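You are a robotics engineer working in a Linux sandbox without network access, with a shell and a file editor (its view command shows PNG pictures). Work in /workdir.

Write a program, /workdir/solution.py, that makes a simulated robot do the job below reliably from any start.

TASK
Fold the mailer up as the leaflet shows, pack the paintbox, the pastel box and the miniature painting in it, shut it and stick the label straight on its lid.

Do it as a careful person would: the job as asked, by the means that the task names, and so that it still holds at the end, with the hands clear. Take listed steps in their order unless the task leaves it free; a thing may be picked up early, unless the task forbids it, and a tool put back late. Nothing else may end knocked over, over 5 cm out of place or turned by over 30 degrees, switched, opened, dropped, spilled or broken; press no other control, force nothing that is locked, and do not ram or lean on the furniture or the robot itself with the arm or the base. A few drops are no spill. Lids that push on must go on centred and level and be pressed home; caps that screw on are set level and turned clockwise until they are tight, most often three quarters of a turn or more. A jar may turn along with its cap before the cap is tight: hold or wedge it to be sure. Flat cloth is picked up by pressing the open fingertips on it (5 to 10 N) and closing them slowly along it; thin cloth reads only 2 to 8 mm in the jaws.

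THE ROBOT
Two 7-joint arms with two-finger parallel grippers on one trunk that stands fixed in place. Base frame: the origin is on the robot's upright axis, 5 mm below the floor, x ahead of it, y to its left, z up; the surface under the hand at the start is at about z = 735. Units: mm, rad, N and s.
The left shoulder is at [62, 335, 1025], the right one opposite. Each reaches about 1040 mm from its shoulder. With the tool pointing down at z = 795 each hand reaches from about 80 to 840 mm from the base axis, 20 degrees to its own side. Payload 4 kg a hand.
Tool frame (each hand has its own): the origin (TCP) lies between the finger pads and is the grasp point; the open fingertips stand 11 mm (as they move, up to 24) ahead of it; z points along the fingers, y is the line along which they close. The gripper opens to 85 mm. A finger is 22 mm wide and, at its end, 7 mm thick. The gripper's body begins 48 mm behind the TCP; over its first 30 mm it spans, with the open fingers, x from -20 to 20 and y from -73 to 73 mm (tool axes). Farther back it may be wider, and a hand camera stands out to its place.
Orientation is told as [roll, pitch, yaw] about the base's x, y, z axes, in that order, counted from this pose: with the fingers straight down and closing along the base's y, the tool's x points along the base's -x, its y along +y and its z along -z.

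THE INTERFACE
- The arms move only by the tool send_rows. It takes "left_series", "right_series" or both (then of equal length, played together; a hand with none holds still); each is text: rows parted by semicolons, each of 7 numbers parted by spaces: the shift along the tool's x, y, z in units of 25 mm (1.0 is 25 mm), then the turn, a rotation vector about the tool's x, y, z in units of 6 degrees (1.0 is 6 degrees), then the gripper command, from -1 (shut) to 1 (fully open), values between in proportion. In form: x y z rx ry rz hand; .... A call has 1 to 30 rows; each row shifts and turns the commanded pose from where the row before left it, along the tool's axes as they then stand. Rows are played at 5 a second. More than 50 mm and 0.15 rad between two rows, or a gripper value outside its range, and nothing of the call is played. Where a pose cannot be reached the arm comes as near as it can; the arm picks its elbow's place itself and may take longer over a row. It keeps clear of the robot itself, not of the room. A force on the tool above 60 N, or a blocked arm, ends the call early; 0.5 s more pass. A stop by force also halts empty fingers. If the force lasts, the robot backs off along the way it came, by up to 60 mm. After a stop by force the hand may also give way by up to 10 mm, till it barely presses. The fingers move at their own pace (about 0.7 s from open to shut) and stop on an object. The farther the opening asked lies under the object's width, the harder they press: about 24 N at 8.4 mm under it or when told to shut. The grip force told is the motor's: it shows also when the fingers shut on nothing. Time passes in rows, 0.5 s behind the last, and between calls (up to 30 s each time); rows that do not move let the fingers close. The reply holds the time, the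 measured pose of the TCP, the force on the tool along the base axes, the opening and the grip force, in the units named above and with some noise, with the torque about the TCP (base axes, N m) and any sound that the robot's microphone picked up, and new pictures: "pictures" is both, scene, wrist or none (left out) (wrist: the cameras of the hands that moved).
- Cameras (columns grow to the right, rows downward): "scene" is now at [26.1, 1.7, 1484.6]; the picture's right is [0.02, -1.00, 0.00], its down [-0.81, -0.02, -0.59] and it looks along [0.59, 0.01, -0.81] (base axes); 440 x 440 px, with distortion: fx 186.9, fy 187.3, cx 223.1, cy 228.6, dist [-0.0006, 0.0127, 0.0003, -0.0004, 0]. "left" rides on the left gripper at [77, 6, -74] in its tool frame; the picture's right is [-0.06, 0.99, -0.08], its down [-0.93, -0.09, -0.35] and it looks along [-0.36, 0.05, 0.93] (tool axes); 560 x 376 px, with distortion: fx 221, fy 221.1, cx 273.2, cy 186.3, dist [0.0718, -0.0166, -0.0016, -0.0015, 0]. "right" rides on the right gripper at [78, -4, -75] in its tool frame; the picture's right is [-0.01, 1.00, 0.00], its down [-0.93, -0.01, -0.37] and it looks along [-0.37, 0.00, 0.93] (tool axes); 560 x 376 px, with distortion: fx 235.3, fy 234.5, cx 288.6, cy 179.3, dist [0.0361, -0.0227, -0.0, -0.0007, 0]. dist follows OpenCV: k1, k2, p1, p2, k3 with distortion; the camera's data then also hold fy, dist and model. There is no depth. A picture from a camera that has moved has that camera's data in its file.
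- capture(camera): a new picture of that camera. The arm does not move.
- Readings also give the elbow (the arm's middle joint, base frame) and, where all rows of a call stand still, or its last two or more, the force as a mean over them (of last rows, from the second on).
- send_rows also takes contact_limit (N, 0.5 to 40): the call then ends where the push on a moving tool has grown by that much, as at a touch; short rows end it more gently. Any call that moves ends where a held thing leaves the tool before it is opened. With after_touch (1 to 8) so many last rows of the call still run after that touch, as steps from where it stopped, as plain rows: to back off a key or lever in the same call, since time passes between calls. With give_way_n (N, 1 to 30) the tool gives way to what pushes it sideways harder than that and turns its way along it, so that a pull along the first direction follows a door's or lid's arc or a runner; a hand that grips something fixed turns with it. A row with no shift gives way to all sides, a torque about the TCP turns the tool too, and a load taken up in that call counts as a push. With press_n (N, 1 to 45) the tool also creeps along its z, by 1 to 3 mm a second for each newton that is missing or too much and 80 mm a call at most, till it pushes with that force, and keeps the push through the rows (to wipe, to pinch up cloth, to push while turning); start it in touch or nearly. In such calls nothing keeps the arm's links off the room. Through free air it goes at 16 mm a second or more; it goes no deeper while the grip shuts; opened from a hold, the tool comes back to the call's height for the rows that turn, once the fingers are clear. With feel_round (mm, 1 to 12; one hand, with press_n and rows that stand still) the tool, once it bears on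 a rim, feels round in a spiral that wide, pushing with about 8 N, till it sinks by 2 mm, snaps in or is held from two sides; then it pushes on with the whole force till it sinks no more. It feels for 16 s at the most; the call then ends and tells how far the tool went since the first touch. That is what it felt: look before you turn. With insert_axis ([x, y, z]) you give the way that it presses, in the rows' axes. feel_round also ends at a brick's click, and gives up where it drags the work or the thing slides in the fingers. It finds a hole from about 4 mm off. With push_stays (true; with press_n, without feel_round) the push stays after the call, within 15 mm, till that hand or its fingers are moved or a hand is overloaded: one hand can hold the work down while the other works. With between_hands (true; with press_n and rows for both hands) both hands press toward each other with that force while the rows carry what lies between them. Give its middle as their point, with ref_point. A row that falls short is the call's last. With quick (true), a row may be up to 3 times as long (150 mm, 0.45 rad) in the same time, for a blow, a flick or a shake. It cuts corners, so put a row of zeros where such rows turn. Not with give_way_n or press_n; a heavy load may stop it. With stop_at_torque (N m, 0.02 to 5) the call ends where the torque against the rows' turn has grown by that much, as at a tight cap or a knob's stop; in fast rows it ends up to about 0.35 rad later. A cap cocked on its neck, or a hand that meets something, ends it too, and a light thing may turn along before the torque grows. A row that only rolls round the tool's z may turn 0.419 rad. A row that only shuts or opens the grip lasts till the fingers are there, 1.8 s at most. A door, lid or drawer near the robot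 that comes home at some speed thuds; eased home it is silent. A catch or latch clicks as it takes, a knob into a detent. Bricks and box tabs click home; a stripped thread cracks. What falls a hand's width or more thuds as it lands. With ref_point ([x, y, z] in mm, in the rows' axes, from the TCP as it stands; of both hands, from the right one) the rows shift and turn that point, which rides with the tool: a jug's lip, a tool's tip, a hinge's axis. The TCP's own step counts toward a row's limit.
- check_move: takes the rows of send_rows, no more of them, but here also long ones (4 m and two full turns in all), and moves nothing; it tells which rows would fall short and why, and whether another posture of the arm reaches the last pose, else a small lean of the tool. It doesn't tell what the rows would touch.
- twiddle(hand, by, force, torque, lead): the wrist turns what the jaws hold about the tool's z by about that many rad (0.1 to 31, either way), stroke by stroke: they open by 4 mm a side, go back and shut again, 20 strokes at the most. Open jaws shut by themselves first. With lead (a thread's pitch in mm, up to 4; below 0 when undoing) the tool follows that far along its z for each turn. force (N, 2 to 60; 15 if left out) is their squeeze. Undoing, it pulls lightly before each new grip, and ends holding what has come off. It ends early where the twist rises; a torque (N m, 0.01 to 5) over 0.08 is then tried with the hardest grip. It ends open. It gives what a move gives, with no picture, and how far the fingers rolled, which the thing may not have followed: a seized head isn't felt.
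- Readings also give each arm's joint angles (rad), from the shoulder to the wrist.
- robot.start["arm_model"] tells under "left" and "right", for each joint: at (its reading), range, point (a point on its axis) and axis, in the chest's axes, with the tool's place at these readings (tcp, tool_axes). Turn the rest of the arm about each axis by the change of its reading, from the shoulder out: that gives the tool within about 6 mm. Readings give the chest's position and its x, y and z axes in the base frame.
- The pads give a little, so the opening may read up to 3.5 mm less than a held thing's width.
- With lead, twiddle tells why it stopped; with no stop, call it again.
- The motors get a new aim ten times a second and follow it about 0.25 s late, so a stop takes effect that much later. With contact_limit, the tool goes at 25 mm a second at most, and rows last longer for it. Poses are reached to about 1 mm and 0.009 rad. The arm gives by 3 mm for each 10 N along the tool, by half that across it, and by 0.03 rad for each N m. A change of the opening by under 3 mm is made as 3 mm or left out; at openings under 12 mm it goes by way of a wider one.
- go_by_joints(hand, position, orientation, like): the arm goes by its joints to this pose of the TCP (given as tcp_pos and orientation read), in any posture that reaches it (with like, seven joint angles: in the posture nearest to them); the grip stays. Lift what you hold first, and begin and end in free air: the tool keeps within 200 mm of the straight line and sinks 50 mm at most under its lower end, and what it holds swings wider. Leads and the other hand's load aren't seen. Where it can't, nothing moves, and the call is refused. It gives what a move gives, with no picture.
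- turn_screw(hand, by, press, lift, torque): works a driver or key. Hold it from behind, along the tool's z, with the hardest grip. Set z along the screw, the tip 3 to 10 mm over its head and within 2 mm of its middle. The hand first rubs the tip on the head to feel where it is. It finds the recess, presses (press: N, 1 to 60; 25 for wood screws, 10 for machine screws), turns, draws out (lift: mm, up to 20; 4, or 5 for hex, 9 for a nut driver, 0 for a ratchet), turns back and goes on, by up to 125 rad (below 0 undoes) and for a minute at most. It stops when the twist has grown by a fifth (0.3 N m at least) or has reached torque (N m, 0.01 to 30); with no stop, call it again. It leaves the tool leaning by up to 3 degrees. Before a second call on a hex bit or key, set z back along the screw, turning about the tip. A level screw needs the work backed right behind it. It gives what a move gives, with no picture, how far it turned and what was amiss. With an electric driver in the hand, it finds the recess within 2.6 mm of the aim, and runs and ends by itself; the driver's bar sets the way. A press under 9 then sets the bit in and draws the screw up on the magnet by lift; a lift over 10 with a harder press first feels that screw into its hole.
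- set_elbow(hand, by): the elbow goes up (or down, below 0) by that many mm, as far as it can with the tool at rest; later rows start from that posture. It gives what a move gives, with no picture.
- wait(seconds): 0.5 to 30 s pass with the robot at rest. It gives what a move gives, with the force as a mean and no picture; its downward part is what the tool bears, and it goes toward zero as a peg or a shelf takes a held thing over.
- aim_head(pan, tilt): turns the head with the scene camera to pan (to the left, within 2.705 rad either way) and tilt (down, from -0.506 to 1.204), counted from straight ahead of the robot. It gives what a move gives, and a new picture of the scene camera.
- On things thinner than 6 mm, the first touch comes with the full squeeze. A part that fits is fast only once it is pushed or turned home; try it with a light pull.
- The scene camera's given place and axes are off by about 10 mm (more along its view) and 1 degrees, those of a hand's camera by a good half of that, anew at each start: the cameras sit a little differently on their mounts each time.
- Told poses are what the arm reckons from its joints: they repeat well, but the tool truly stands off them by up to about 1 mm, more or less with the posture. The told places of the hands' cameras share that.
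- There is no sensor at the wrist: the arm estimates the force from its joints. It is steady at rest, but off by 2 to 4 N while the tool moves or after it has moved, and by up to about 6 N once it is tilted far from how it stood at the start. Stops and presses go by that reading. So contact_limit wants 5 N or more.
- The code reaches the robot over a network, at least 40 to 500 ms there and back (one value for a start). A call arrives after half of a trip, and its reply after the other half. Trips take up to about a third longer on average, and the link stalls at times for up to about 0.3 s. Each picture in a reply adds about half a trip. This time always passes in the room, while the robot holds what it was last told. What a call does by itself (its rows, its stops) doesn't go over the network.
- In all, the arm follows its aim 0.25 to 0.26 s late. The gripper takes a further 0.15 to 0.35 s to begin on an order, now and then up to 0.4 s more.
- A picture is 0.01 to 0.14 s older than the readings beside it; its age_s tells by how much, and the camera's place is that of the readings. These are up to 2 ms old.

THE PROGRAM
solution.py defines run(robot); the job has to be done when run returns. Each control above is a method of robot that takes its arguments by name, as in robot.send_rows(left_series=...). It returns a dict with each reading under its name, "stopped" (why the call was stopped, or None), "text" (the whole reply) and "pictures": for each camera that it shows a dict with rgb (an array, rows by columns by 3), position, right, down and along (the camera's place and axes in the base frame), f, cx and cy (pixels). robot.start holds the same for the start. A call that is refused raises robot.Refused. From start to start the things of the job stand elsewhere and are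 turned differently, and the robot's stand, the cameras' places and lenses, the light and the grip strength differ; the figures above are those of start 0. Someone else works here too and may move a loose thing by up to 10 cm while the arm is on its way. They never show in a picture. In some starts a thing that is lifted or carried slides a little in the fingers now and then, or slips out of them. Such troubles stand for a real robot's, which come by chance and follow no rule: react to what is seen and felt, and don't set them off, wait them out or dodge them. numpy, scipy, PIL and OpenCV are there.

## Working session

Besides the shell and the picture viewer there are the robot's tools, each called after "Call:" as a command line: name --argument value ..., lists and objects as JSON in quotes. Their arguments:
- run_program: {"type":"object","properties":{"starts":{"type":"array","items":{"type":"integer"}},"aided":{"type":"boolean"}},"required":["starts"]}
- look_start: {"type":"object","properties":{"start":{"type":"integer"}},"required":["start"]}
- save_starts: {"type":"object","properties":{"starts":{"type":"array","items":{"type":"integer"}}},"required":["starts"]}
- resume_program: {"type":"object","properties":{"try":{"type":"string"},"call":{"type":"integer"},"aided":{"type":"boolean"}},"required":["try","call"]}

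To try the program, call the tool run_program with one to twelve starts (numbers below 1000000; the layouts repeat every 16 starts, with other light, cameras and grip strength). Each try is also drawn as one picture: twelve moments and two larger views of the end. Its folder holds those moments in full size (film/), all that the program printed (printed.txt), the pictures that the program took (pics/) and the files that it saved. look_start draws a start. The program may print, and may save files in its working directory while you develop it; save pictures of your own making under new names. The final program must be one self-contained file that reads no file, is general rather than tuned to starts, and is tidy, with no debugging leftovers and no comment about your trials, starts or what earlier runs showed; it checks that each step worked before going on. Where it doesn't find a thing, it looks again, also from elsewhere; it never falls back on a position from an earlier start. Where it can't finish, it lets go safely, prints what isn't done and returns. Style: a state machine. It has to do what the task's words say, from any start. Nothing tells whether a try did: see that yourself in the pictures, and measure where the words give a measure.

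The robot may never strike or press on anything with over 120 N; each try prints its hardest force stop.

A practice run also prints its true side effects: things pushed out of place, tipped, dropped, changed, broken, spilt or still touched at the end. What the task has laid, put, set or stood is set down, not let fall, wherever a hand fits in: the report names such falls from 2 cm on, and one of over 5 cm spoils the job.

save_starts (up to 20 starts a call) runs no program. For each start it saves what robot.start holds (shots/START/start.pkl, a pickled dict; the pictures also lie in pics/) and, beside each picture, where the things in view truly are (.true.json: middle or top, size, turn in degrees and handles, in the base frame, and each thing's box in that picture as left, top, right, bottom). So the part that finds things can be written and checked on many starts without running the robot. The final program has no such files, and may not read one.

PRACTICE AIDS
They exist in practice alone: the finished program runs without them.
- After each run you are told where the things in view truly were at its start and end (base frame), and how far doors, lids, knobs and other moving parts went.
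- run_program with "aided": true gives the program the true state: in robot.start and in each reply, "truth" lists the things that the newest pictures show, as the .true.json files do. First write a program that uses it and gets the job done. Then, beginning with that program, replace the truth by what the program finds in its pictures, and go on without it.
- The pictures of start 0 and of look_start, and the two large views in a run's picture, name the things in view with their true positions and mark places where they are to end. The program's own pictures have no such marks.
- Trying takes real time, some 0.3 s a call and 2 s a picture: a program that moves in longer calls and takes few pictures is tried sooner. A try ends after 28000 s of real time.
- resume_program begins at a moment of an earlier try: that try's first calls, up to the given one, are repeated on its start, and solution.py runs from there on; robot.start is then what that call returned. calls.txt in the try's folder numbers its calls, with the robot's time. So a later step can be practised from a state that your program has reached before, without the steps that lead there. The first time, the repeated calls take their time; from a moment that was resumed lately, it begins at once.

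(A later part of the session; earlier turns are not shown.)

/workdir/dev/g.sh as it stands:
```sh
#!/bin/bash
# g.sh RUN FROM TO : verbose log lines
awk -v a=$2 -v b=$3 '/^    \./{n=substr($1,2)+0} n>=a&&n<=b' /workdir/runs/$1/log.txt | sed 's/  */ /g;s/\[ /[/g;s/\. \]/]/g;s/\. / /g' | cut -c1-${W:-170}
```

```bash
cd /workdir && dev/g.sh 066_start88 661 687; cat dev/src/c_rig.py
```

```text
 .662 t1154 g stand_aside:1713 r[473.5 -198.9 207.1] F[0 2 0] g27.2 s0.64
 .663 t1158 g stand_aside:1713 r[603.4 -532.9 309.2] F[-1 1 -1] g27.2 s0.70
 .664 t1160 s reach:1689 l[-367 -6 121.1] F[2 -1 -2] g27.2 s0.80
 .665 t1161 w look:1760
 .667 t1165 g pick:1969 l[-226 218.7 164.3] F[0 0 0] g27.2 s0.59
 .668 t1169 g pick:1969 l[-332.5 -61.9 93.5] F[0 -1 1] g27.2 s0.34
 .669 t1170 s pick:1969 l[-333.1 -61.9 101.7] F[1 0 1] g73.0 s0.34
 .670 t1172 s pick:1971 l[-334.4 -62.1 33.7] F[0 0 0] g73.0 s0.28
 .672 t1173 s pick:1973 l[-333.7 -62.2 11.2] F[-1 -2 1] g73.0 s0.27
 .673 t1175 s pick:1974 l[-332.7 -62.6 6] F[-1 -2 1] g51.5 s0.27
 .674 t1177 s pick:1974 l[-332.6 -62.7 5.5] F[-1 -2 1] g48.6 s0.27
 .675 t1178 s pick:1974 l[-332.7 -62.8 5.6] F[-1 -2 1] g48.3 s0.27
 .676 t1180 s pick:1978 l[-332.5 -62.1 126.2] F[0 0 -2] g48.3 s0.39
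 # 677 ['stopped in row 15 (left hand): the held thing left the tool; the commanded pose is now the measured one']
 .677 t1184 s pack:2023 l[1.1 -71 134.5] F[0 1 1] g43.2 s0.40
!! Trouble while packing the miniature painting: stopped in row 15 (left hand): the held thing left the tool; the commanded pose is now the measured one
 # 678 ['heard: thud']
 .678 t1185 g stand_aside:1713 l[6.8 -153.8 165.8] F[-1 0 0] g45.1 s0.35
 .679 t1188 g stand_aside:1713 l[-1.1 118.4 362.9] F[0 -1 0] g45.1 s0.79
 .680 t1193 g stand_aside:1713 l[-291 297.2 458.1] F[0 0 1] g45.1 s0.82
 .681 t1198 g stand_aside:1713 l[-681.8 -155.6 310.6] F[2 1 0] g45.1 s0.71
 .682 t1202 s reach:1689 l[-189.6 0.8 183.7] F[1 -4 1] g45.1 s0.26
 .683 t1202 w look:1760
 .685 t1205 s reach:1689 l[-135 -27.8 254.8] F[1 -3 -1] g45.1 s0.31
 .686 t1206 w look:1760
 I a0.83 #687 [512 61.] -74.1 err[-0 0.2 0] 0.1 tilt0 BW=89(90) FW=90(90) L=2(1)
== PACK_PAINTING #687 t1206 cpu154
# ---------------------------------------------------------------- the robot

TOOL_DOWN = np.diag([-1.0, 1.0, -1.0])
NAMES = {RIGHT: "right", LEFT: "left"}
BODY_PARTS = [((-130, -480, -1000), (160, 480, -285)), ((-110, -50, -285), (-10, 50, 420)), ((-120, -110, 400), (70, 110, 560))]


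class Rig:
    """The robot: plays paths given in the base frame, and keeps the newest readings."""

    def __init__(self, robot):
        self.robot = robot
        self.readings = dict(robot.start)
        self.clicks = 0
        self.chest = Frame(vec(*robot.start["chest position"]), np.array(robot.start["chest axes"]).T)
        self.hands = {side: Hand(self, side) for side in SIDES}

    def call(self, control, **arguments):
        try:
            reply = getattr(self.robot, control)(**arguments)
        except self.robot.Refused as refusal:
            raise Trouble(f"{control} was refused: {refusal}") from None
        self.readings.update(reply)
        self.clicks += reply["text"].count("click")
        return reply

    def wait(self, seconds):
        self.call("wait", seconds=seconds)

    def picture(self, camera):
        return self.call("capture", camera=camera)["pictures"][camera]

    def play(self, paths, stride=45, swing=0.14, settle=0, **limits):
        """Move hands together along equally long paths, by at most a stride and a swing for each row."""
        rows = {hand: [] for hand in paths}
        for stage in zip(*(pairwise([hand.aim, *path]) for hand, path in paths.items())):
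            steps = max(steps_between(a, b, stride, swing) for a, b in stage)
            for hand, (a, b) in zip(paths, stage):
                rows[hand] += between(a, b, steps)
        rows = {hand: poses + poses[-1:] * settle for hand, poses in rows.items()}
        while any(rows.values()):
            series = {f"{hand.name}_series": ";".join(self.row(a, b) for a, b in pairwise([hand.aim, *poses[:30]]))
                      for hand, poses in rows.items()}
            reply = self.call("send_rows", **series, **limits)
            if reply["stopped"] or "out of reach" in reply["text"]:
                return self.resume(reply, rows, stride, swing)
            for hand, poses in rows.items():
                hand.aim, rows[hand] = poses[:30][-1], poses[30:]

    def resume(self, reply, rows, stride, swing):
        """Go on after a stop that only tells of card leaving the fingers; any other stop is a trouble."""
        reason = reply["stopped"] or "a pose is out of reach"
        if "held thing left" not in reason or any(len(hand.load) for hand in rows):
            for hand in self.hands.values() if reply["stopped"] else rows:
                hand.synchronise()
            raise Trouble(reason)
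        played = int(reason.split("row ")[1].split()[0].strip(":")) - 1
        left = len(next(iter(rows.values()))) - played
        rest = {hand: rows[hand][played:] if hand in rows else [hand.aim] * left for hand in self.hands.values()}
        for hand in rest:
            hand.synchronise()
        self.play(rest, stride * 1.05, swing * 1.03)

    @staticmethod
    def row(a, b):
        values = (*(b.p - a.p) @ a.R / 25, *np.degrees(rotation_vector(a.R.T @ b.R)) / 6, np.clip(b.g / 42.5 - 1, -1, 1))
        return " ".join(f"{value:.6f}" for value in values)


class Hand:
    """One arm with its gripper. Its aim is the commanded pose, from which it lags under a load."""

    def __init__(self, rig, side):
        self.rig, self.side, self.name = rig, side, NAMES[side]
        self.arm = Arm(rig.readings["arm_model"][self.name], rig.chest, side)
        self.body = [Block(rig.chest, low, high) for low, high in BODY_PARTS]
        self.body += [Block(rig.chest, (10, y - 52, -285), (114, y + 52, top)) for y, top in ((-side * 335, -90), (side * 335, 120))]
        self.aim = self.pose
        self.load = NO_LOAD

    def read(self, what):
        return np.array(self.rig.readings[f"{self.name}_{what}"], float)

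    @property
    def pose(self):
        R = Rotation.from_euler("xyz", self.read("orientation")).as_matrix() @ TOOL_DOWN
        return Pose(self.read("tcp_pos"), R, float(np.clip(self.read("opening"), 0, 85)))

    @property
    def joints(self):
        return self.read("joint angles")

    def tool_balls(self):
        return np.vstack([hand_balls(self.pose.g), self.load])

    def balls(self):
        centres, radii = self.arm.balls(self.joints[None], self.tool_balls())
        return centres[0], radii

    def around(self, blocks):
        return Surroundings(self.body + blocks, *self.rig.hands[-self.side].balls())

    def synchronise(self):
        self.aim = self.pose.opened(self.aim.g)

    def move(self, path, **pace):
        self.rig.play({self: path}, **pace)

    def grip(self, opening):
        """Drive the fingers to an opening, and tell the one that they reach."""
        self.move([self.aim.opened(opening)], settle=4)
        return self.pose.g

    def clasp(self, widest, narrowest):
        """Close the fingers step by step until they press lightly, and tell whether they do."""
        for opening in np.arange(widest, narrowest, -3.2):
            self.grip(opening)
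            if self.read("gripper_force") > 6:
                return True
        return False

    @property
    def is_empty(self):
        return self.read("gripper_force") < 1.5

    def lead(self, force):
        """How far the aim has to lead the tool for it to push with a force."""
        return self.arm.compliance(self.joints) @ force

    def pressing(self, path, force):
        """The aims with which the tool follows a close-set path while it pushes with a force."""
        q, aims = self.joints[None], []
        for pose in path:
            q = self.arm.solve(q, pose, 3)[0]
            aims.append(pose.moved(self.arm.compliance(q[0]) @ force))
        return aims

    def push(self):
        """The force with which the tool pushes, from how far it lags."""
        return np.linalg.solve(self.arm.compliance(self.joints), self.aim.p - self.pose.p)

    def press(self, force):
        """Push down with a force on what the tool rests against."""
        self.move([self.aim._replace(p=self.pose.p + self.lead(-force * Z))], stride=3, settle=2)

    def relax(self):
        self.move([self.pose.opened(self.aim.g)], stride=8)

    def feel(self, direction, reach):
        """Step in a direction until the tool is held up, and return the pose of the first touch."""
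        self.synchronise()
        start = self.aim
        for distance in np.arange(2.5, reach + 2.5, 2.5):
            self.move([start.moved(direction * distance)], settle=1)
            travel = (self.pose.p - start.p) @ direction
            if distance - travel > 1.5:
                return start.moved(direction * travel)
        raise Missing("the finger met nothing where it should have")

    def bear(self, pose, limit, rounds=7):
        """Push on toward a pose against a springy load, with no more than a limit of force."""
        self.move([pose], stride=5)
        for _ in range(rounds):
            lead = self.aim.p - pose.p + 0.7 * (pose.p - self.pose.p)
            force = length(np.linalg.solve(self.arm.compliance(self.joints), lead))
            self.move([pose.moved(lead * limit / max(force, limit))], stride=4, settle=3)

    def best_ease(self, path, blocks):
        return self.arm.options(filled_in(path, 60, 0.25), self.joints, Surroundings(self.body + blocks))[1].max(initial=-9)

    def merit(self, path, blocks):
        """How well a path suits the arm and keeps clear of some blocks."""
        return min(self.best_ease(path, blocks), 0.3 + clearance(*swept_balls(path), blocks + self.body).min() / 50)

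    def easiest(self, paths, blocks):
        """The path with the most merit, with a liking for the earlier ones."""
        best = (-np.inf, 0)
        for k, path in enumerate(paths):
            if best[0] < 1 - 0.1 * k:
                best = max(best, (self.merit(path, blocks) - 0.1 * k, k))
        return paths[best[1]]

    def reach(self, path, blocks, other_stays=True):
        """Go through free air to the first pose of a path, in a posture that suits all of it."""
        around, rows = self.around(blocks), filled_in(path)
        later = around if other_stays else Surroundings(around.blocks)
        straight = filled_in([self.aim.opened(self.pose.g), path[0]])
        gaps = around.gaps(*swept_balls(straight, self.load))
        is_free = (gaps >= np.minimum(np.minimum(gaps[0], gaps[-1]) - 3, Router.MARGIN)).all()
        direct = self.arm.ease(self.joints[None], straight + rows, later)[0] if is_free else -np.inf
        if direct < 0.7:
            postures, ease = self.arm.options(rows, self.joints, later)
            ease = np.minimum(ease, self.arm.ease(postures, [], around)) if len(postures) else ease
            merit = ease - 0.1 - 0.08 * abs(postures - self.joints).max(1)
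            for k in np.argsort(-merit)[:4]:
                if ease[k] > -0.1 and merit[k] > direct and self.travel(postures[k], around):
                    break
            else:
                if direct < -0.1:
                    raise Trouble(f"the {self.name} arm has no free way to where it is needed")
        self.move(path[:1], settle=1)
        self.synchronise()

    def stand_aside(self, blocks):
        """Take the whole arm out of the head camera's view and the other arm's way."""
        pose = Pose(vec(170, -self.side * 670, 1060), tool_axes(-Z, turn(Z, self.side * 40) @ X), self.aim.g)
        if length(self.pose.p - pose.p) > 20:
            postures = self.arm.postures(pose, vec(self.side * 1.2, 0, 0, 1.7, 0, 1.4, self.side * 2))
            if not self.travel(postures[abs(postures[:, [2, 4]]).sum(1).argmin()], self.around(blocks)):
                self.reach([pose], blocks)

    def travel(self, goal, around):
        router = Router(self.arm, self.tool_balls(), around, self.joints, goal)
        way = router.search()
        if way is None:
            return False
        for q in [q for a, b in pairwise([self.joints, *way]) for q in router.legs(a, b)]:
            (tcp,), (R,), _, _ = self.arm.forward(q[None])
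            orientation = Rotation.from_matrix(R @ TOOL_DOWN).as_euler("xyz")
            try:
                reply = self.rig.call("go_by_joints", hand=self.name, position=tcp.tolist(), orientation=orientation.tolist(),
                                      like=q.tolist())
            except Trouble:
                if abs(q - self.joints).max() < 0.5:
                    raise
                return self.travel((q + self.joints) / 2, around) and self.travel(goal, around)
            for hand in self.rig.hands.values() if reply["stopped"] else [self]:
                hand.synchronise()
            if reply["stopped"]:
                raise Trouble(reply["stopped"])
        return True
```

```bash
cd /workdir && cat dev/src/b_arm.py
```

```text
# ---------------------------------------------------------------- arm model and route planning

HAND_BALLS = np.array([(0, 0, -72, 26), (0, 0, -102, 42), (-34, 0, -102, 27), (84, 0, -100, 26), (55, 0, -108, 16),
                       (52, 24, -155, 28), (52, -24, -155, 28), (0, 0, -150, 44), (0, 0, -200, 44), (0, 0, -255, 48),
                       (0, 0, -309, 58)], float)
FOREARM_SHARES, UPPER_ARM_SHARES = (0, 0.2, 0.4, 0.6, 0.8, 1), (0.18, 0.36, 0.54, 0.72)
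LINK_RADII = vec(35, 48, 48, 48, 52, 62, 55, 55, 55, 58)
LEAST_ELBOW_BEND = 0.15
NO_LOAD = np.zeros((0, 4))


def hand_balls(opening):
    """Balls (x, y, z, radius in tool axes) that stand for the hand up to the wrist."""
    w, tip = opening / 2, tip_lead(opening)
    finger = np.array([(5, w + 4, tip - 6, 6), (-5, w + 4, tip - 6, 6), (0, w + 6, tip - 18, 11), (0, w + 7, tip - 34, 12),
                       (0, w + 15, tip - 50, 16), (0, 32 + 0.66 * w, -42, 17), (0, 44 + 0.3 * w, -68, 22)])
    return np.vstack([finger, finger * (1, -1, 1, 1), HAND_BALLS])


def swept_balls(poses, load=NO_LOAD):
    balls = [np.vstack([hand_balls(pose.g), load]) for pose in poses]
    return np.array([pose.p + b[:, :3] @ pose.R.T for pose, b in zip(poses, balls)]), balls[0][:, 3]


class Surroundings(NamedTuple):
    """What an arm has to keep clear of: blocks, and the balls of the other arm."""
    blocks: list
    centres: np.ndarray = NO_LOAD[:, :3]
    radii: np.ndarray = NO_LOAD[:, 3]

    def gaps(self, centres, radii):
        squares = (centres ** 2).sum(-1)[..., None] + (self.centres ** 2).sum(-1) - 2 * centres @ self.centres.T
        to_arm = (np.sqrt(np.maximum(squares, 0)) - self.radii).min(-1, initial=np.inf) - radii
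        return np.minimum(to_arm, clearance(centres, radii, self.blocks))


class Arm:
    """Kinematics of one arm, for many postures at once."""

    def __init__(self, model, chest, side):
        self.side = side
        self.rest = vec(*model["at"])
        self.low, self.high = np.array(model["range"]).T
        self.low[3] = LEAST_ELBOW_BEND
        self.points = chest.point(model["point"])
        self.shoulder = self.points[1]
        self.axes = unit(np.array(model["axis"]) @ chest.R.T)
        self.crosses = np.array([np.cross(np.eye(3), axis) for axis in self.axes])
        self.tool = chest.times(Frame(vec(*model["tcp"]), Rotation.from_matrix(np.array(model["tool_axes"]).T).as_matrix()))
        self.random = np.random.default_rng(0)

    def forward(self, q):
        """TCP, tool axes, joint points and joint axes."""
        R, t = np.tile(np.eye(3), (len(q), 1, 1)), np.zeros((len(q), 3))
        points, axes = [], []
        for point, axis, cross, angle in zip(self.points, self.axes, self.crosses, (q - self.rest).T):
            points.append(t + R @ point)
            axes.append(R @ axis)
            R = R @ (np.eye(3) + np.sin(angle)[:, None, None] * cross + (1 - np.cos(angle))[:, None, None] * (cross @ cross))
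            t = points[-1] - R @ point
        return t + R @ self.tool.o, R @ self.tool.R, np.stack(points, 1), np.stack(axes, 1)

    def solve(self, q, pose, rounds):
        """Least joint motion to a pose, as the robot's own control does it, and what is left of the way."""
        for _ in range(rounds):
            tcp, R, points, axes = self.forward(q)
            error = np.hstack([pose.p - tcp, 300 * rotation_vector(pose.R @ R.swapaxes(1, 2))])
            jacobian = np.concatenate([np.cross(axes, tcp[:, None] - points), 300 * axes], 2)
            step = (jacobian @ np.linalg.solve(jacobian.swapaxes(1, 2) @ jacobian + 100 * np.eye(6), error[..., None]))[..., 0]
            q = q + step / np.maximum(1, 2 * abs(step).max(1, keepdims=True))
        return q, length(error)

    def postures(self, pose, near):
        """Different postures within the joint limits that reach a pose."""
        seeds = self.random.uniform(vec(-2, 0, -2.4, 0.6, -3, -1.8, -3), vec(2, 1.6, 2.4, 2.2, 3, 1.8, 3), (70, 7))
        q, error = self.solve(np.vstack([near, near + self.random.normal(0, 0.35, (14, 7)), seeds]), pose, 22)
        q = wrapped(q, 2 * np.pi)
        return q[(error < 0.5) & (self.slack(q) > 0.02)]

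    def slack(self, q):
        return np.minimum(q - self.low, self.high - q).min(-1)

    @staticmethod
    def agility(q):
        """How far postures are from those in which joint axes line up, so that the tool cannot move every way."""
        return np.minimum.reduce([np.hypot(q[:, 5], np.cos(q[:, 4])), np.hypot(q[:, 1], np.cos(q[:, 2])), np.hypot(q[:, 1], q[:, 5])])

    def balls(self, q, tool_balls):
        tcp, R, points, _ = self.forward(q)
        shoulder, elbow, wrist = points[:, 1], points[:, 3], points[:, 5]
        links = [wrist + (elbow - wrist) * u for u in FOREARM_SHARES] + [elbow + (shoulder - elbow) * u for u in UPPER_ARM_SHARES]
        tool = tcp[:, None] + tool_balls[:, :3] @ R.swapaxes(1, 2)
        return np.concatenate([np.stack(links, 1), tool], 1), np.append(LINK_RADII, tool_balls[:, 3])

    def ease(self, q, poses, around):
        """How freely the arm follows close-set poses from each posture: below 0 it cannot, 1 is ample."""
        track, worst = [q], np.ones(len(q))
        for pose in poses:
            q, error = self.solve(q, pose, 3)
            worst = np.minimum.reduce([worst, 2 - error, (0.75 - abs(q - track[-1]).max(1)) / 0.4, self.slack(q) / 0.3,
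                                       (self.agility(q) - 0.15) / 0.35, (q[:, 3] ** 2 - LEAST_ELBOW_BEND ** 2) / 0.39])
            track.append(q)
        track = np.array(track[::2] + track[-1:])
        centres, radii = self.balls(track.reshape(-1, 7), NO_LOAD)
        room, elbow_out = (around.gaps(centres, radii).min(1) - 15) / 70, 0.4 - self.side * centres[:, len(FOREARM_SHARES) - 1, 1] / 600
        return np.minimum(worst, np.minimum(room, elbow_out).reshape(len(track), -1).min(0))

    def options(self, poses, near, around):
        """Postures for the first of some close-set poses, each with its ease for all of them."""
        postures = self.postures(poses[0], near)
        return postures, self.ease(postures, poses, around) if len(postures) else np.zeros(0)

    def compliance(self, q):
        """How far the TCP gives way under a force."""
        (tcp,), (R,), (points,), (axes,) = self.forward(q[None])
        levers = np.cross(axes, tcp - points)
        return levers.T @ np.diag([1 / 1.1e6] * 4 + [1 / 5.7e5] * 3) @ levers + R @ np.diag([0.17, 0.17, 0.3]) @ R.T


class Router:
    """Finds a way through joint space on which an arm touches nothing."""
    MARGIN = 30

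    def __init__(self, arm, tool_balls, around, start, goal):
        self.arm, self.tool_balls, self.around = arm, tool_balls, around
        self.ends = np.array([start, goal])
        self.end_centres, radii = arm.balls(self.ends, tool_balls)
        self.end_gaps = around.gaps(self.end_centres, radii)

    def free(self, a, b):
        q = np.linspace(a, b, int(abs(b - a) @ vec(22, 22, 18, 18, 10, 10, 4)) + 2)
        centres, radii = self.arm.balls(q, self.tool_balls)
        near_ends = (self.end_gaps - 3 + 0.08 * length(centres[:, None] - self.end_centres)).min(1)
        return bool((self.around.gaps(centres, radii) >= np.minimum(near_ends, self.MARGIN)).all())

    def search(self):
        """The postures to pass through after the start, or None."""
        start, goal = self.ends
        if self.free(start, goal):
            return [goal]
        trees = [[[start]], [[goal]]]
        for attempt in range(260):
            spread = 0.15 + attempt / 260
            via = start + (goal - start) * self.arm.random.uniform(-0.1, 1.1) + self.arm.random.normal(0, spread, 7)
            via[1] -= 0.25
            via = np.clip(via, self.arm.low + 0.1, self.arm.high - 0.1)
            ways = [min(tree, key=lambda way: length(way[-1] - via)) for tree in trees]
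            joined = [self.free(way[-1], via) for way in ways]
            if all(joined):
                return self.shortened(ways[0] + [via] + ways[1][::-1])
            for tree, way, joins in zip(trees, ways, joined):
                if joins:
                    tree.append(way + [via])
        return None

    def shortened(self, way):
        if len(way) == 1:
            return []
        farthest = next((k for k in range(len(way) - 1, 1, -1) if self.free(way[0], way[k])), 1)
        return [way[farthest]] + self.shortened(way[farthest:])

    def legs(self, a, b):
        """Split a joint move into parts on which the tool goes nearly straight."""
        tcp = self.arm.forward(np.linspace(a, b, 9))[0]
        bulge = length(tcp - np.linspace(tcp[0], tcp[-1], 9)).max()
        sag = min(tcp[0, 2], tcp[-1, 2]) - tcp[:, 2].min()
        if bulge < 110 and sag < 25:
            return [b]
        return self.legs(a, (a + b) / 2) + self.legs((a + b) / 2, b)
```

```bash
cd /workdir && for s in 101 102 87 88 94 99; do echo "## $s"; grep -B5 -A1 "^   # .*held thing left" runs/066_start$s/log.txt | grep -A7 -B7 "pick:\|pack:\|put_aside\|set_down" | sed 's/  */ /g;s/; the commanded.*//' | cut -c1-110 ; done; head -5 runs/066_start88/calls.txt | cut -c1-200; grep -n "def packing" -B2 -A14 dev/src/g_moves.py
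```

```text
## 101
 .493 t940 s follow:1697 l[-252.7 -8.3 2.1] F[-5 -1 3] g12.3 s0.62
 .494 t941 s follow:1697 l[-245.7 -5.4 4.1] F[-4 -1 1] g12.3 s0.55
 .495 t943 s follow:1697 l[-239.9 -5.4 7. ] F[-1 0 1] g12.8 s0.50
 .496 t944 s follow:1697 l[-233.8 -5. 8.9] F[0 0 2] g12.8 s0.51
 # 497 ['stopped in row 14 (left hand): the held thing left the tool
 .497 t948 s follow:1697 l[-191.3 -6.1 93.1] F[0 1 2] g0.0 s0.51
--
 .624 t1198 s pick:1973 l[-304.3 -79.6 10.7] F[0 0 1] g66.9 s0.25
 .625 t1200 s pick:1974 l[-304.3 -79.1 6.2] F[0 1 1] g46.0 s0.24
 .626 t1202 s pick:1974 l[-304.3 -79. 5.8] F[0 1 1] g43.1 s0.24
 .627 t1204 s pick:1974 l[-304.5 -79.4 5.9] F[0 0 1] g42.5 s0.25
 .628 t1206 s pick:1978 l[-304.6 -80.3 125.6] F[0 0 0] g42.5 s0.32
 # 629 ['heard: thud', 'stopped in row 4 (left hand): the held thing left the tool
 .629 t1207 s pack:2023 l[-254.6 -80.1 126. ] F[-1 0 0] g39.2 s0.45
## 102
 .95 t198 s pick:1973 l[115.4 320.2 11.5] F[ 1 0 -1] g72.9 s0.62
 .96 t200 s pick:1974 l[115.4 320.3 6.2] F[ 0 0 -1] g50.8 s0.62
 .97 t201 s pick:1974 l[115.4 320.3 5.6] F[ 0 0 -1] g47.6 s0.62
 .98 t203 s pick:1974 l[115.4 320.3 5.8] F[1 0 0] g47.6 s0.62
 .99 t205 s pick:1978 l[115. 320.1 126.8] F[ 0 0 -2] g47.6 s0.71
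 # 100 ['heard: thud', 'stopped in row 6 (left hand): the held thing left the tool
 .100 t206 s put_aside:2002 l[131.7 523.1 104.1] F[0 0 0] g43.9 s0.54
--
 .597 t1070 s follow:1697 r[258. -5. 3.5] F[ 6 -1 1] g14.0 s0.50
 .598 t1072 s follow:1697 r[255.2 -8. 1.7] F[ 7 -1 0] g14.0 s0.72
 .599 t1074 s follow:1697 r[247.5 -4.8 3.8] F[ 3 -1 0] g14.0 s0.69
 .600 t1075 s follow:1697 r[241.9 -4.7 7.1] F[ 0 1 -1] g14.0 s0.67
 .601 t1077 s follow:1697 r[235.3 -4.4 8.9] F[ 0 1 -1] g14.0 s0.70
 # 602 ['stopped in row 14 (right hand): the held thing left the tool
## 87
 .112 t233 s pick:1973 l[-221.9 -143.5 11.4] F[-1 1 1] g71.2 s0.62
 .113 t235 s pick:1974 l[-221.8 -143.5 6.6] F[-1 1 1] g50.0 s0.62
 .114 t237 s pick:1974 l[-221.8 -143.5 6.1] F[-1 1 1] g47.3 s0.62
 .115 t239 s pick:1974 l[-221.8 -143.5 6. ] F[-1 1 1] g46.4 s0.62
 .116 t241 s pick:1974 l[-221.8 -143.6 6.1] F[0 1 1] g46.1 s0.62
 # 117 ['stopped in row 5 (left hand): the held thing left the tool
 .117 t242 s pick:1978 l[-221.2 -143.3 86.4] F[-1 1 1] g40.8 s0.66
--
 .488 t976 s follow:1697 r[256.9 -5.2 3.4] F[8 1 1] g13.9 s0.52
 .489 t978 s follow:1697 r[254.2 -7.5 1.9] F[7 0 0] g13.9 s0.81
 .490 t980 s follow:1697 r[246.6 -4.3 3.8] F[4 1 0] g13.9 s0.83
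 .491 t981 s follow:1697 r[241.1 -3.9 6.6] F[3 3 1] g13.9 s0.87
 .492 t983 s follow:1697 r[235. -4.1 8.2] F[2 3 3] g13.9 s0.94
 # 493 ['stopped in row 14 (right hand): the held thing left the tool
--
 .593 t1215 s follow:1697 l[-253.1 -8.4 2.1] F[-5 -1 0] g13.9 s0.75
 .594 t1217 s follow:1697 l[-245.8 -4.7 4.2] F[-3 0 0] g13.9 s0.82
 .595 t1219 s follow:1697 l[-240.2 -4.8 6.5] F[-1 3 -2] g13.9 s0.90
 .596 t1220 s follow:1697 l[-234.5 -4.3 8.6] F[ 0 2 -1] g13.9 s0.96
 # 597 ['stopped in row 14 (left hand): the held thing left the tool
 .597 t1224 s follow:1697 l[-191.8 -4.8 93.9] F[-2 3 -1] g0.0 s0.92
--
 .720 t1469 s pick:1971 l[-148.4 -132. 33.8] F[2 1 0] g71.2 s0.30
 .722 t1471 s pick:1973 l[-148.2 -131.8 11.9] F[1 0 1] g71.2 s0.29
 .723 t1474 s pick:1974 l[-148.5 -131.6 7.2] F[0 0 1] g50.0 s0.29
 .724 t1475 s pick:1974 l[-148.5 -131.6 6.5] F[0 0 1] g46.4 s0.29
 .725 t1477 s pick:1974 l[-148.5 -131.6 6.6] F[0 0 1] g46.1 s0.29
 # 726 ['stopped in row 5 (left hand): the held thing left the tool
 .726 t1479 s pick:1978 l[-148.5 -132.4 91.4] F[0 0 1] g43.2 s0.36
## 88
 .616 t1067 s follow:1697 l[-254.3 -8.1 1.6] F[-4 -1 4] g13.4 s0.66
 .617 t1069 s follow:1697 l[-247. -5.2 3.6] F[-3 0 3] g14.1 s0.63
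 .618 t1071 s follow:1697 l[-241. -4.7 6.1] F[0 0 3] g14.1 s0.61
 .619 t1072 s follow:1697 l[-234.5 -5. 8.1] F[ 0 -1 2] g14.1 s0.64
 # 620 ['stopped in row 14 (left hand): the held thing left the tool
 .620 t1076 s follow:1697 l[-194.4 -5.3 90.9] F[ 1 -1 0] g0.0 s0.62
--
 .672 t1173 s pick:1973 l[-333.7 -62.2 11.2] F[-1 -2 1] g73.0 s0.27
 .673 t1175 s pick:1974 l[-332.7 -62.6 6. ] F[-1 -2 1] g51.5 s0.27
 .674 t1177 s pick:1974 l[-332.6 -62.7 5.5] F[-1 -2 1] g48.6 s0.27
 .675 t1178 s pick:1974 l[-332.7 -62.8 5.6] F[-1 -2 1] g48.3 s0.27
 .676 t1180 s pick:1978 l[-332.5 -62.1 126.2] F[ 0 0 -2] g48.3 s0.39
 # 677 ['stopped in row 15 (left hand): the held thing left the tool
 .677 t1184 s pack:2023 l[ 1.1 -71. 134.5] F[0 1 1] g43.2 s0.40
--
 .777 t1354 s pick:1973 l[-491.5 -26.1 11.7] F[0 0 1] g73.0 s0.38
 .778 t1356 s pick:1974 l[-491.6 -26.1 6.6] F[0 1 1] g51.8 s0.38
 .779 t1357 s pick:1974 l[-491.6 -26.1 5.9] F[0 0 1] g48.0 s0.38
 .780 t1359 s pick:1974 l[-491.6 -26.1 6. ] F[0 1 1] g47.4 s0.38
 .781 t1361 s pick:1978 l[-492.2 -26.3 125.6] F[ 0 -1 1] g47.4 s0.48
 # 782 ['heard: thud', 'stopped in row 8 (left hand): the held thing left the tool
 .782 t1363 s pack:2023 l[-174.7 -61.7 131.4] F[-1 2 -1] g44.5 s0.48
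## 94
 .55 t134 s pick:1971 l[-305.2 -74.6 34.2] F[0 2 0] g71.4 s0.39
 .57 t135 s pick:1973 l[-305.1 -74.7 12.1] F[-1 2 2] g71.4 s0.38
 .58 t137 s pick:1974 l[-305.3 -74.7 7.1] F[0 2 2] g50.5 s0.38
 .59 t139 s pick:1974 l[-305.3 -74.7 6.6] F[0 2 2] g47.5 s0.38
 .60 t141 s pick:1974 l[-305.3 -74.7 6.7] F[-1 2 2] g47.5 s0.38
 # 61 ['stopped in row 5 (left hand): the held thing left the tool
 .61 t143 s pick:1978 l[-304.9 -74.7 98. ] F[ 1 2 -1] g44.5 s0.45
--
 .472 t880 s follow:1697 r[257.7 -5.1 2.9] F[ 5 -1 2] g14.1 s0.68
 .473 t882 s follow:1697 r[254.9 -7.9 1.7] F[7 0 4] g13.7 s0.70
 .474 t884 s follow:1697 r[247.3 -5.1 3.8] F[3 0 3] g13.7 s0.55
 .475 t885 s follow:1697 r[241.6 -4.5 6.4] F[1 2 2] g14.1 s0.39
 .476 t887 s follow:1697 r[235.2 -5. 8.6] F[0 2 2] g14.1 s0.31
 # 477 ['stopped in row 14 (right hand): the held thing left the tool
## 99
 .88 t183 s pick:1973 l[ -71.5 -293.8 12.1] F[1 1 1] g76.0 s0.89
 .89 t185 s pick:1974 l[ -71.5 -293.8 6.1] F[1 1 1] g53.2 s0.89
 .90 t187 s pick:1974 l[ -71.5 -293.8 5.5] F[1 1 1] g50.0 s0.89
 .91 t189 s pick:1974 l[ -71.5 -293.8 5.4] F[1 1 1] g49.2 s0.89
 .92 t191 s pick:1974 l[ -71.5 -293.8 5.5] F[0 1 1] g48.8 s0.89
 # 93 ['stopped in row 4 (left hand): the held thing left the tool
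 .93 t192 s pick:1978 l[ -70.5 -293.4 80.6] F[1 0 0] g44.0 s0.92
--
 .469 t834 s follow:1697 r[257.2 -4.5 2.9] F[ 6 -1 1] g14.8 s0.69
 .470 t835 s follow:1697 r[254.5 -7.2 1.9] F[ 4 -2 0] g14.4 s0.89
 .471 t837 s follow:1697 r[246.6 -4.3 3.8] F[ 3 -2 -1] g14.4 s0.83
 .472 t839 s follow:1697 r[241.2 -4.3 6.2] F[ 1 -1 -1] g14.4 s0.77
 .473 t840 s follow:1697 r[235.6 -4. 8. ] F[ 2 -1 0] g14.8 s0.58
 # 474 ['stopped in row 14 (right hand): the held thing left the tool
--
 .583 t1083 s follow:1697 l[-252.8 -7.2 1.5] F[-4 -1 2] g13.6 s0.73
 .584 t1085 s follow:1697 l[-245.6 -3.5 3.5] F[-3 -1 3] g14.0 s0.77
 .585 t1086 s follow:1697 l[-240.2 -3.4 6. ] F[-3 -1 1] g14.0 s0.83
 .586 t1088 s follow:1697 l[-234.4 -3.6 7.9] F[-3 -2 3] g14.0 s0.91
 # 587 ['stopped in row 14 (left hand): the held thing left the tool
 .587 t1092 s follow:1697 l[-191.5 -4.5 93.3] F[-1 -2 -1] g0.0 s0.84
--
 .710 t1313 s pick:1974 l[-538.5 60.2 6.3] F[ 0 -2 1] g53.6 s0.71
 .711 t1314 s pick:1974 l[-538.4 60.3 5.6] F[ 0 -1 1] g50.4 s0.71
 .712 t1316 s pick:1974 l[-538.4 60.1 5.5] F[ 0 -2 1] g49.2 s0.71
 .713 t1318 s pick:1974 l[-538.4 60.1 5.6] F[ 0 -2 1] g48.8 s0.71
 .714 t1320 s pick:1978 l[-537.6 60.8 125.1] F[ 1 0 -1] g48.8 s0.75
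 # 715 ['heard: thud', 'stopped in row 4 (left hand): the held thing left the tool
 .715 t1322 s pack:2023 l[-402.4 26. 128.1] F[ 0 -1 1] g44.4 s0.57
1 2.5 s go_by_joints
2 4.9 s go_by_joints
3 8.3 s go_by_joints
4 9.4 s aim_head
5 10.5 s wait
191-
192-
193:def packing(side, is_long, height):
194-    """The way in under the lid for an item that is laid down at a height; a long one lies along the mailer."""
195-    R = turn(X, 5) @ tool_axes(-Z, side * X) if is_long else turn(X, 12) @ tool_axes(-Z, -Y)
196-    y = -9 if is_long else -2
197-    return [tip_at((0, y - ahead, z), R, 48) for ahead, z in ((70, 136), (20, 91), (0, 76), (0, height + 6))]
198-
199-
200-def wing_folding(side, angles, angle, gap=0):
201-    R = turn(X, ramp(angle, (0, -5), (50, 0), (100, 15), (160, 25))) @ sideways_tool(side, ramp(angle, (40, 62), (160, 45)))
202-    point = side * ramp(angle, (20, 137), (70, 129), (120, 129), (160, 139)), 190
203-    return behind({**angles, (WING, side): angle}, (WING, side), point, R, gap=gap)
204-
205-
206-def tuck_gripping(side, angles, angle):
207-    grip = tip_at((side * 60, 281, 0), tool_axes(vec(-side * sind(75), -cosd(75), 0), Y), CARD)
```

View /workdir/runs/066_start88/film.png

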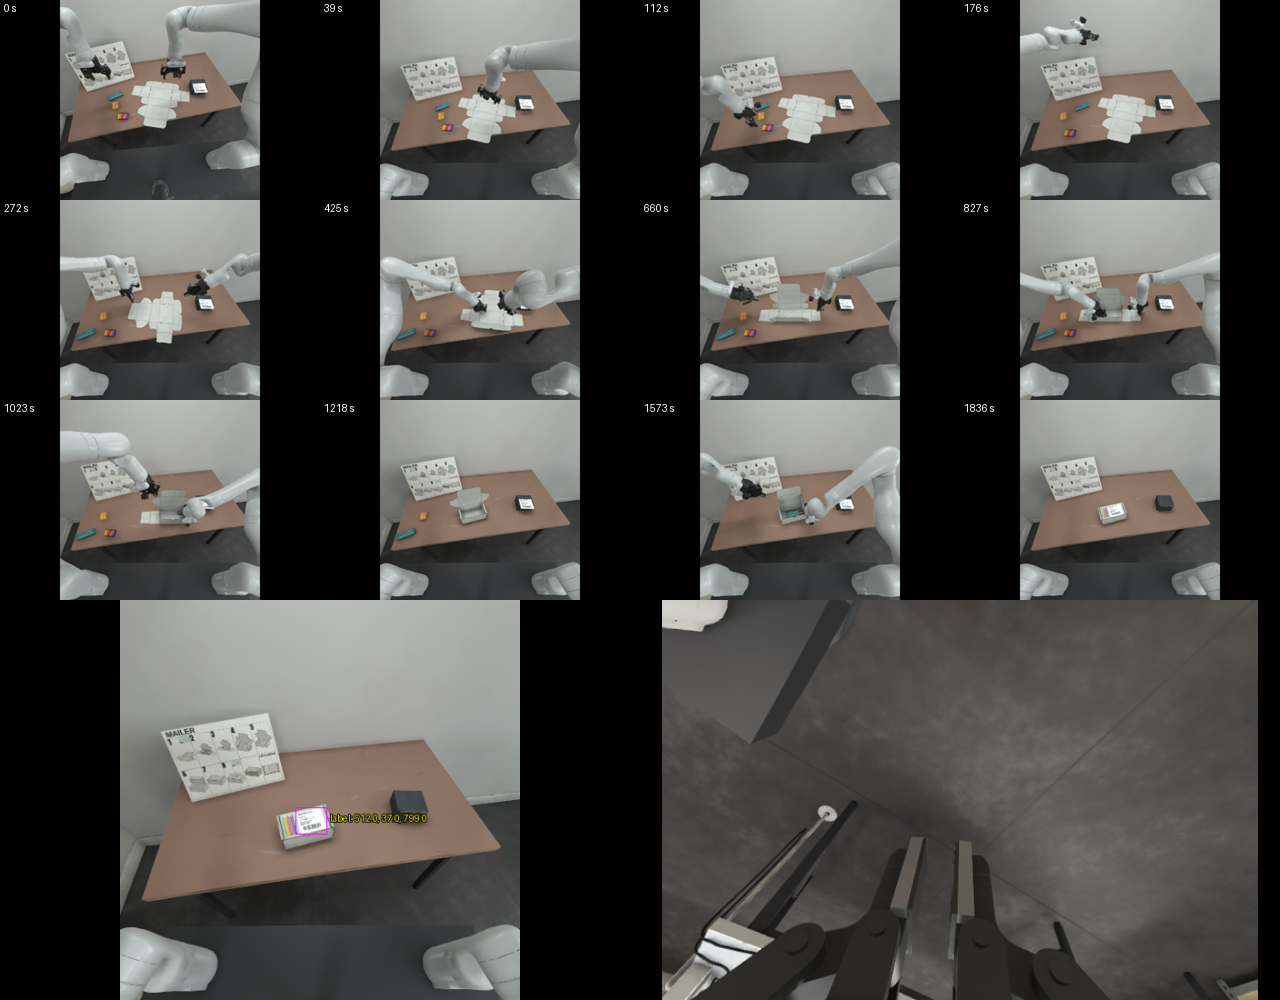

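```bash
cd /workdir
cat dev/src/f_survey.py
```

```text
# ---------------------------------------------------------------- finding things

LABEL_HALF = vec(50, 47.5)
FEEDER_HEIGHT = 75
CORNERS = np.array([(-1, -1), (1, -1), (1, 1), (-1, 1)], float)


def grown(mask, cells):
    return ndimage.distance_transform_edt(~mask) <= cells if mask.any() else mask


def patches(mask, least=0):
    """The connected parts of a mask, largest first."""
    labels, count = ndimage.label(mask)
    areas = np.bincount(labels.ravel())
    return [labels == k for k in sorted(range(1, count + 1), key=lambda k: -areas[k]) if areas[k] >= least]


def bounding_frame(points):
    """The least rectangle round level points: its middle's frame, turned by under 45 degrees, and its half size."""
    yaw = wrapped(cv2.minAreaRect(points[:, :2].astype(np.float32))[2], 90)
    local = points @ turn(Z, yaw)
    return level_frame(*turn(Z, yaw) @ (local.max(0) + local.min(0)) / 2, yaw), np.ptp(local, axis=0)[:2] / 2


def tint(rgb):
    """Two numbers for a colour that do not change with its brightness."""
    logs = np.log(rgb + 12)
    return np.stack([logs[..., 0] - logs[..., 1], (logs[..., 0] + logs[..., 1] - 2 * logs[..., 2]) / 1.7], -1)


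def mailer_cover(plan, eye, mailer):
    outlines = [frame.point(panel.outline @ np.eye(3)[:2]) for frame, panel in zip(mailer.panel_frames(), PANELS.values())]
    return plan.cover(cast(outline, eye, plan.corner[2]) for outline in outlines)


def find_mailer(view, guess, yaws):
    """Search a picture for a mailer that is folded like a guess, in any place and turned from it by any of some yaws."""
    height = guess.frame.o[2] + CARD
    plan = Plan(view, vec(560, 0, height), (640, 900), 6)
    white = np.log(np.maximum(whiteness(plan.rgb), 0) + 25)
    white = np.where(plan.seen, white, np.median(white[plan.seen])).astype(np.float32)
    best = (-np.inf,)
    for yaw in yaws:
        shape = guess.shifted(0, 0, yaw)
        points, normals, _ = (part[shape.telling(view.eye)] for part in shape.marks(view.eye))
        stencil = np.zeros((151, 151), np.float32)
        for offset in (-12, -6, 6, 12):
            cells = 75.5 + (cast(points + offset * normals, view.eye, height) - guess.frame.o)[:, :2] / plan.grain
            columns, rows = np.clip(cells, 0, 150).astype(int).T
            np.add.at(stencil, (rows, columns), -np.sign(offset))
        _, score, _, cell = cv2.minMaxLoc(cv2.filter2D(white, -1, stencil))
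        best = max(best, (score, yaw, cell))
    return guess._replace(frame=level_frame(*plan.point(best[2]) - Z * CARD, guess.frame.yaw + best[1]))


def fit_mailer(views, guess, creases):
    """Slide and turn a mailer and bend some of its creases, until it meets the edges in the views."""
    def shape(values):
        return guess.shifted(*values[:3]).bent({name: guess.angle(name) + value for name, value in zip(creases, values[3:])})

    return shape(fit_edges(views, shape, vec(8, 8, 3, *[5] * len(creases)), (14, 8, 4, 2.5)))


def track_mailer(views, guess, creases):
    """Fit a mailer to the views, and search the whole range of each crease whose panels then are not where they seem."""
    best = fit_mailer(views, guess, creases)
    if length(best.frame.o - guess.frame.o) > 10:
        best = fit_mailer(views, guess._replace(frame=best.frame), creases)
    for crease in (name for name in PANELS if name in creases):
        chosen = np.array([hangs_on(name, crease) for name in PANELS])[RIM.panels]
        if agreement(views, best, chosen) < 0.55:
            angles = range(-20, 101 if crease in (FRONT, BACK) else 125, 4)
            other = max((best.bent({crease: angle}) for angle in angles), key=partial(evidence, views, 3))
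            if abs(other.angle(crease) - best.angle(crease)) > 4:
                other = fit_mailer(views, other, creases)
                if tally(views, other, 1.3, chosen)[1] > tally(views, best, 1.3, chosen)[1] + 8:
                    best = max(best, other, key=partial(evidence, views, 1.3))
    return best


class Table(NamedTuple):
    """The table top, in a frame with x toward the wall, and the leaflet that stands on it."""
    frame: Frame
    half: np.ndarray
    leaflet: list

    def inside(self, points):
        return (self.half - abs(self.frame.local(points)[..., :2])).min(-1)

    def top(self):
        return Block(self.frame, (*-self.half - 20, -700), (*self.half + 20, 0))

    def fixtures(self):
        wall = Block(self.frame, (self.half[0] + 10, -2000, -700), (self.half[0] + 500, 2000, 1500))
        return [wall] + self.leaflet


def table_mask(plan, blank):
    """Where a plan shows the same colour as round the blank."""
    colours, brightness = tint(cv2.GaussianBlur(plan.rgb, (0, 0), 1)), plan.rgb.sum(-1)
    ring = grown(blank, 60 / plan.grain) & ~grown(blank, 15 / plan.grain) & plan.seen
    white = np.median(colours[blank & plan.seen], 0)
    wood = np.median(colours[ring], 0) - white
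    share = (colours - white) @ wood / (wood @ wood)
    aside = length(colours - white - share[..., None] * wood)
    return (share > 0.55) & (aside < 0.06 + 0.2 * length(wood)) & (brightness > 0.4 * np.median(brightness[ring])) & plan.seen


def find_table(view, mailer):
    plan = Plan(view, vec(660, 0, mailer.frame.o[2]), (520, 1000), 4)
    blank = mailer_cover(plan, view.eye, mailer)
    wood = ndimage.binary_opening(table_mask(plan, blank), iterations=2)
    frame, half = bounding_frame(plan.points[wood & patches(wood | grown(blank, 4))[0]])
    local = frame.local(plan.points)
    is_pale = plan.rgb.min(-1) > 0.45 * plan.rgb.max(-1)
    covered = (abs(local[..., :2]) < half - 20).all(-1) & is_pale & ~wood & ~grown(blank, 4) & plan.seen
    stands = patches(ndimage.binary_opening(covered, np.ones((7, 7))), least=30000 / plan.grain ** 2)
    return Table(frame, half, [block for patch in stands for block in leaflet_blocks(frame, local[patch])])


def leaflet_blocks(table, hidden):
    """Steps that enclose the leaning leaflet, from the part of the table that it hides."""
    def raggedness(yaw):
        depths = hidden @ turn(Z, yaw)[:, 0]
        return np.percentile(depths, 12) - np.percentile(depths, 0.2)

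    yaw = min(range(-30, 31), key=raggedness)
    depths, widths, _ = (hidden @ turn(Z, yaw)).T
    front = np.percentile(depths, 0.2) - 6
    foot = widths[depths < front + 50]
    return [Block(table.times(level_frame(0, 0, 0, yaw)), (front + setback, foot.min() - 8, 0), (front + 205, foot.max() + 8, height))
            for setback, height in ((0, 70), (25, 140), (50, 210), (75, 275))]


class Label(NamedTuple):
    """A flat label, in a frame with y toward the head of its text."""
    frame: Frame
    is_white = True

    def marks(self, eye):
        points, normals = (np.array(part) @ np.eye(3)[:2] for part in zip(*outline_marks(CORNERS * LABEL_HALF, 3)))
        return self.frame.point(points), normals @ self.frame.R.T, np.cross(Z, normals) @ self.frame.R.T

    def telling(self, eye):
        return True

    def shifted(self, x, y, yaw, z=0):
        return Label(self.frame.times(level_frame(x, y, z, yaw)))

    def feeder(self):
        return [Block(self.frame, (-62, -25, -FEEDER_HEIGHT), (62, 97, 2)), Block(self.frame, (-50, -48, -3), (50, 48, 2))]


def find_label(view, mailer, table):
    """Search a picture for the white label, and tell by the dark feeder under it which way it faces."""
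    plan = Plan(view, vec(580, 0, table.frame.o[2] + FEEDER_HEIGHT), (440, 800), 2.5)
    free = ~grown(mailer_cover(plan, view.eye, mailer), 2) & plan.seen & (table.inside(plan.points) > -90)
    white, light = np.log(ndimage.grey_closing(plan.rgb.min(-1), 5) + 20), np.log(plan.rgb.max(-1) + 20)
    white[~free] = np.median(white[free])
    offsets = np.stack(np.meshgrid(*[np.arange(-34, 35) * plan.grain] * 2), -1)
    found = []
    for yaw in range(0, 90, 5):
        beyond = abs(offsets @ turn(Z, yaw)[:2, :2]).max(-1) - LABEL_HALF.mean()
        paper, border = abs(beyond + 10) < 10, abs(beyond - 5) < 5
        contrasts = cv2.filter2D(white, -1, paper / paper.sum() - border / border.sum())
        _, contrast, _, cell = cv2.minMaxLoc(contrasts, free.astype(np.uint8))
        for facing in range(yaw, 360, 90):
            label = Label(level_frame(*plan.point(cell), facing))
            feeder, sheet = (plan.cover([cast(block.corners(), view.eye, plan.corner[2])]) for block in label.feeder())
            found.append((contrast + light[sheet].mean() - light[feeder & ~sheet].mean(), label))
    return max(found, key=lambda entry: entry[0])[1]


def fit_level(views, shape, leeway, reaches=(7, 4, 2.5, 2.5)):
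    """Slide and turn a shape, and raise it if a fourth leeway is given, until it meets the edges in the views."""
    return shape.shifted(*fit_edges(views, lambda values: shape.shifted(*values), vec(*leeway), reaches))


PAINTING, PASTELS, PAINTBOX = "miniature painting", "pastel box", "paintbox"
USUAL_HALF = {PAINTING: vec(38, 25.5), PASTELS: vec(35, 24), PAINTBOX: vec(55, 23)}
ITEM_HEIGHT = 16


class Item(NamedTuple):
    """A flat box, in a frame under its middle with x along its length."""
    frame: Frame
    half: np.ndarray
    is_white = False

    def marks(self, eye):
        points, normals = (np.array(part) for part in zip(*outline_marks(CORNERS, 0.1)))
        points, normals = self.frame.point(points * self.half @ np.eye(3)[:2]), normals @ self.frame.R.T[:2]
        is_turned_away = ((points - eye) * normals).sum(1, keepdims=True) > 0
        return points + Z * ITEM_HEIGHT * is_turned_away, normals, np.cross(Z, normals)

    def telling(self, eye):
        return True

    def shifted(self, x, y, yaw, longer=0, wider=0):
        return Item(self.frame.times(level_frame(x, y, 0, yaw)), self.half + (longer, wider))

    def moved(self, shift):
        return Item(Frame(self.frame.o + shift, self.frame.R), self.half)

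    def block(self):
        return Block(self.frame, (*-self.half, 0), (*self.half, ITEM_HEIGHT + 1))


def find_item(name, plan, ground, least_score=0.6):
    """Search the ground of a plan for an item by its size and colours; None if it is not there."""
    if not ground.any():
        return None
    logs = np.log(plan.rgb + 12)
    logs = np.where(ground[..., None], logs, np.median(logs[ground], 0))
    coarse = ndimage.median_filter(logs[::round(20 / plan.grain), ::round(20 / plan.grain)], (15, 15, 1))
    red, green, blue = np.moveaxis(logs - cv2.resize(coarse, logs.shape[1::-1]), -1, 0) * ground
    odd = np.minimum(1, np.hypot(red - green, green - blue) / 0.35 + np.maximum(abs(green) - 0.2, 0) / 0.4)
    teal, purple = red - green < -0.3, (blue - green > 0.35) & (red - green > 0.05)
    orange = (red - green > 0.08) & (blue - green < 0.1)
    colour = {PAINTING: 2.0 * purple - teal, PASTELS: 0.6 * orange - 3.0 * purple - 3.0 * teal, PAINTBOX: 1.0 * teal - orange}[name]
    offsets = np.stack(np.meshgrid(*[np.arange(-round(80 / plan.grain), round(80 / plan.grain) + 1) * plan.grain] * 2), -1)
    best = (-np.inf,)
    for yaw in range(0, 180, 6):
        beyond = (abs(offsets @ turn(Z, yaw)[:2, :2]) - USUAL_HALF[name]).max(-1)
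        top, border = (part / part.sum() for part in (beyond < 0, abs(beyond - 7) < 7))
        _, score, _, cell = cv2.minMaxLoc(cv2.filter2D(odd, -1, top - border) + cv2.filter2D(colour, -1, top))
        best = max(best, (score, yaw, cell))
    score, yaw, cell = best
    return Item(level_frame(*plan.point(cell) - Z * ITEM_HEIGHT, yaw), USUAL_HALF[name]) if score > least_score else None
```

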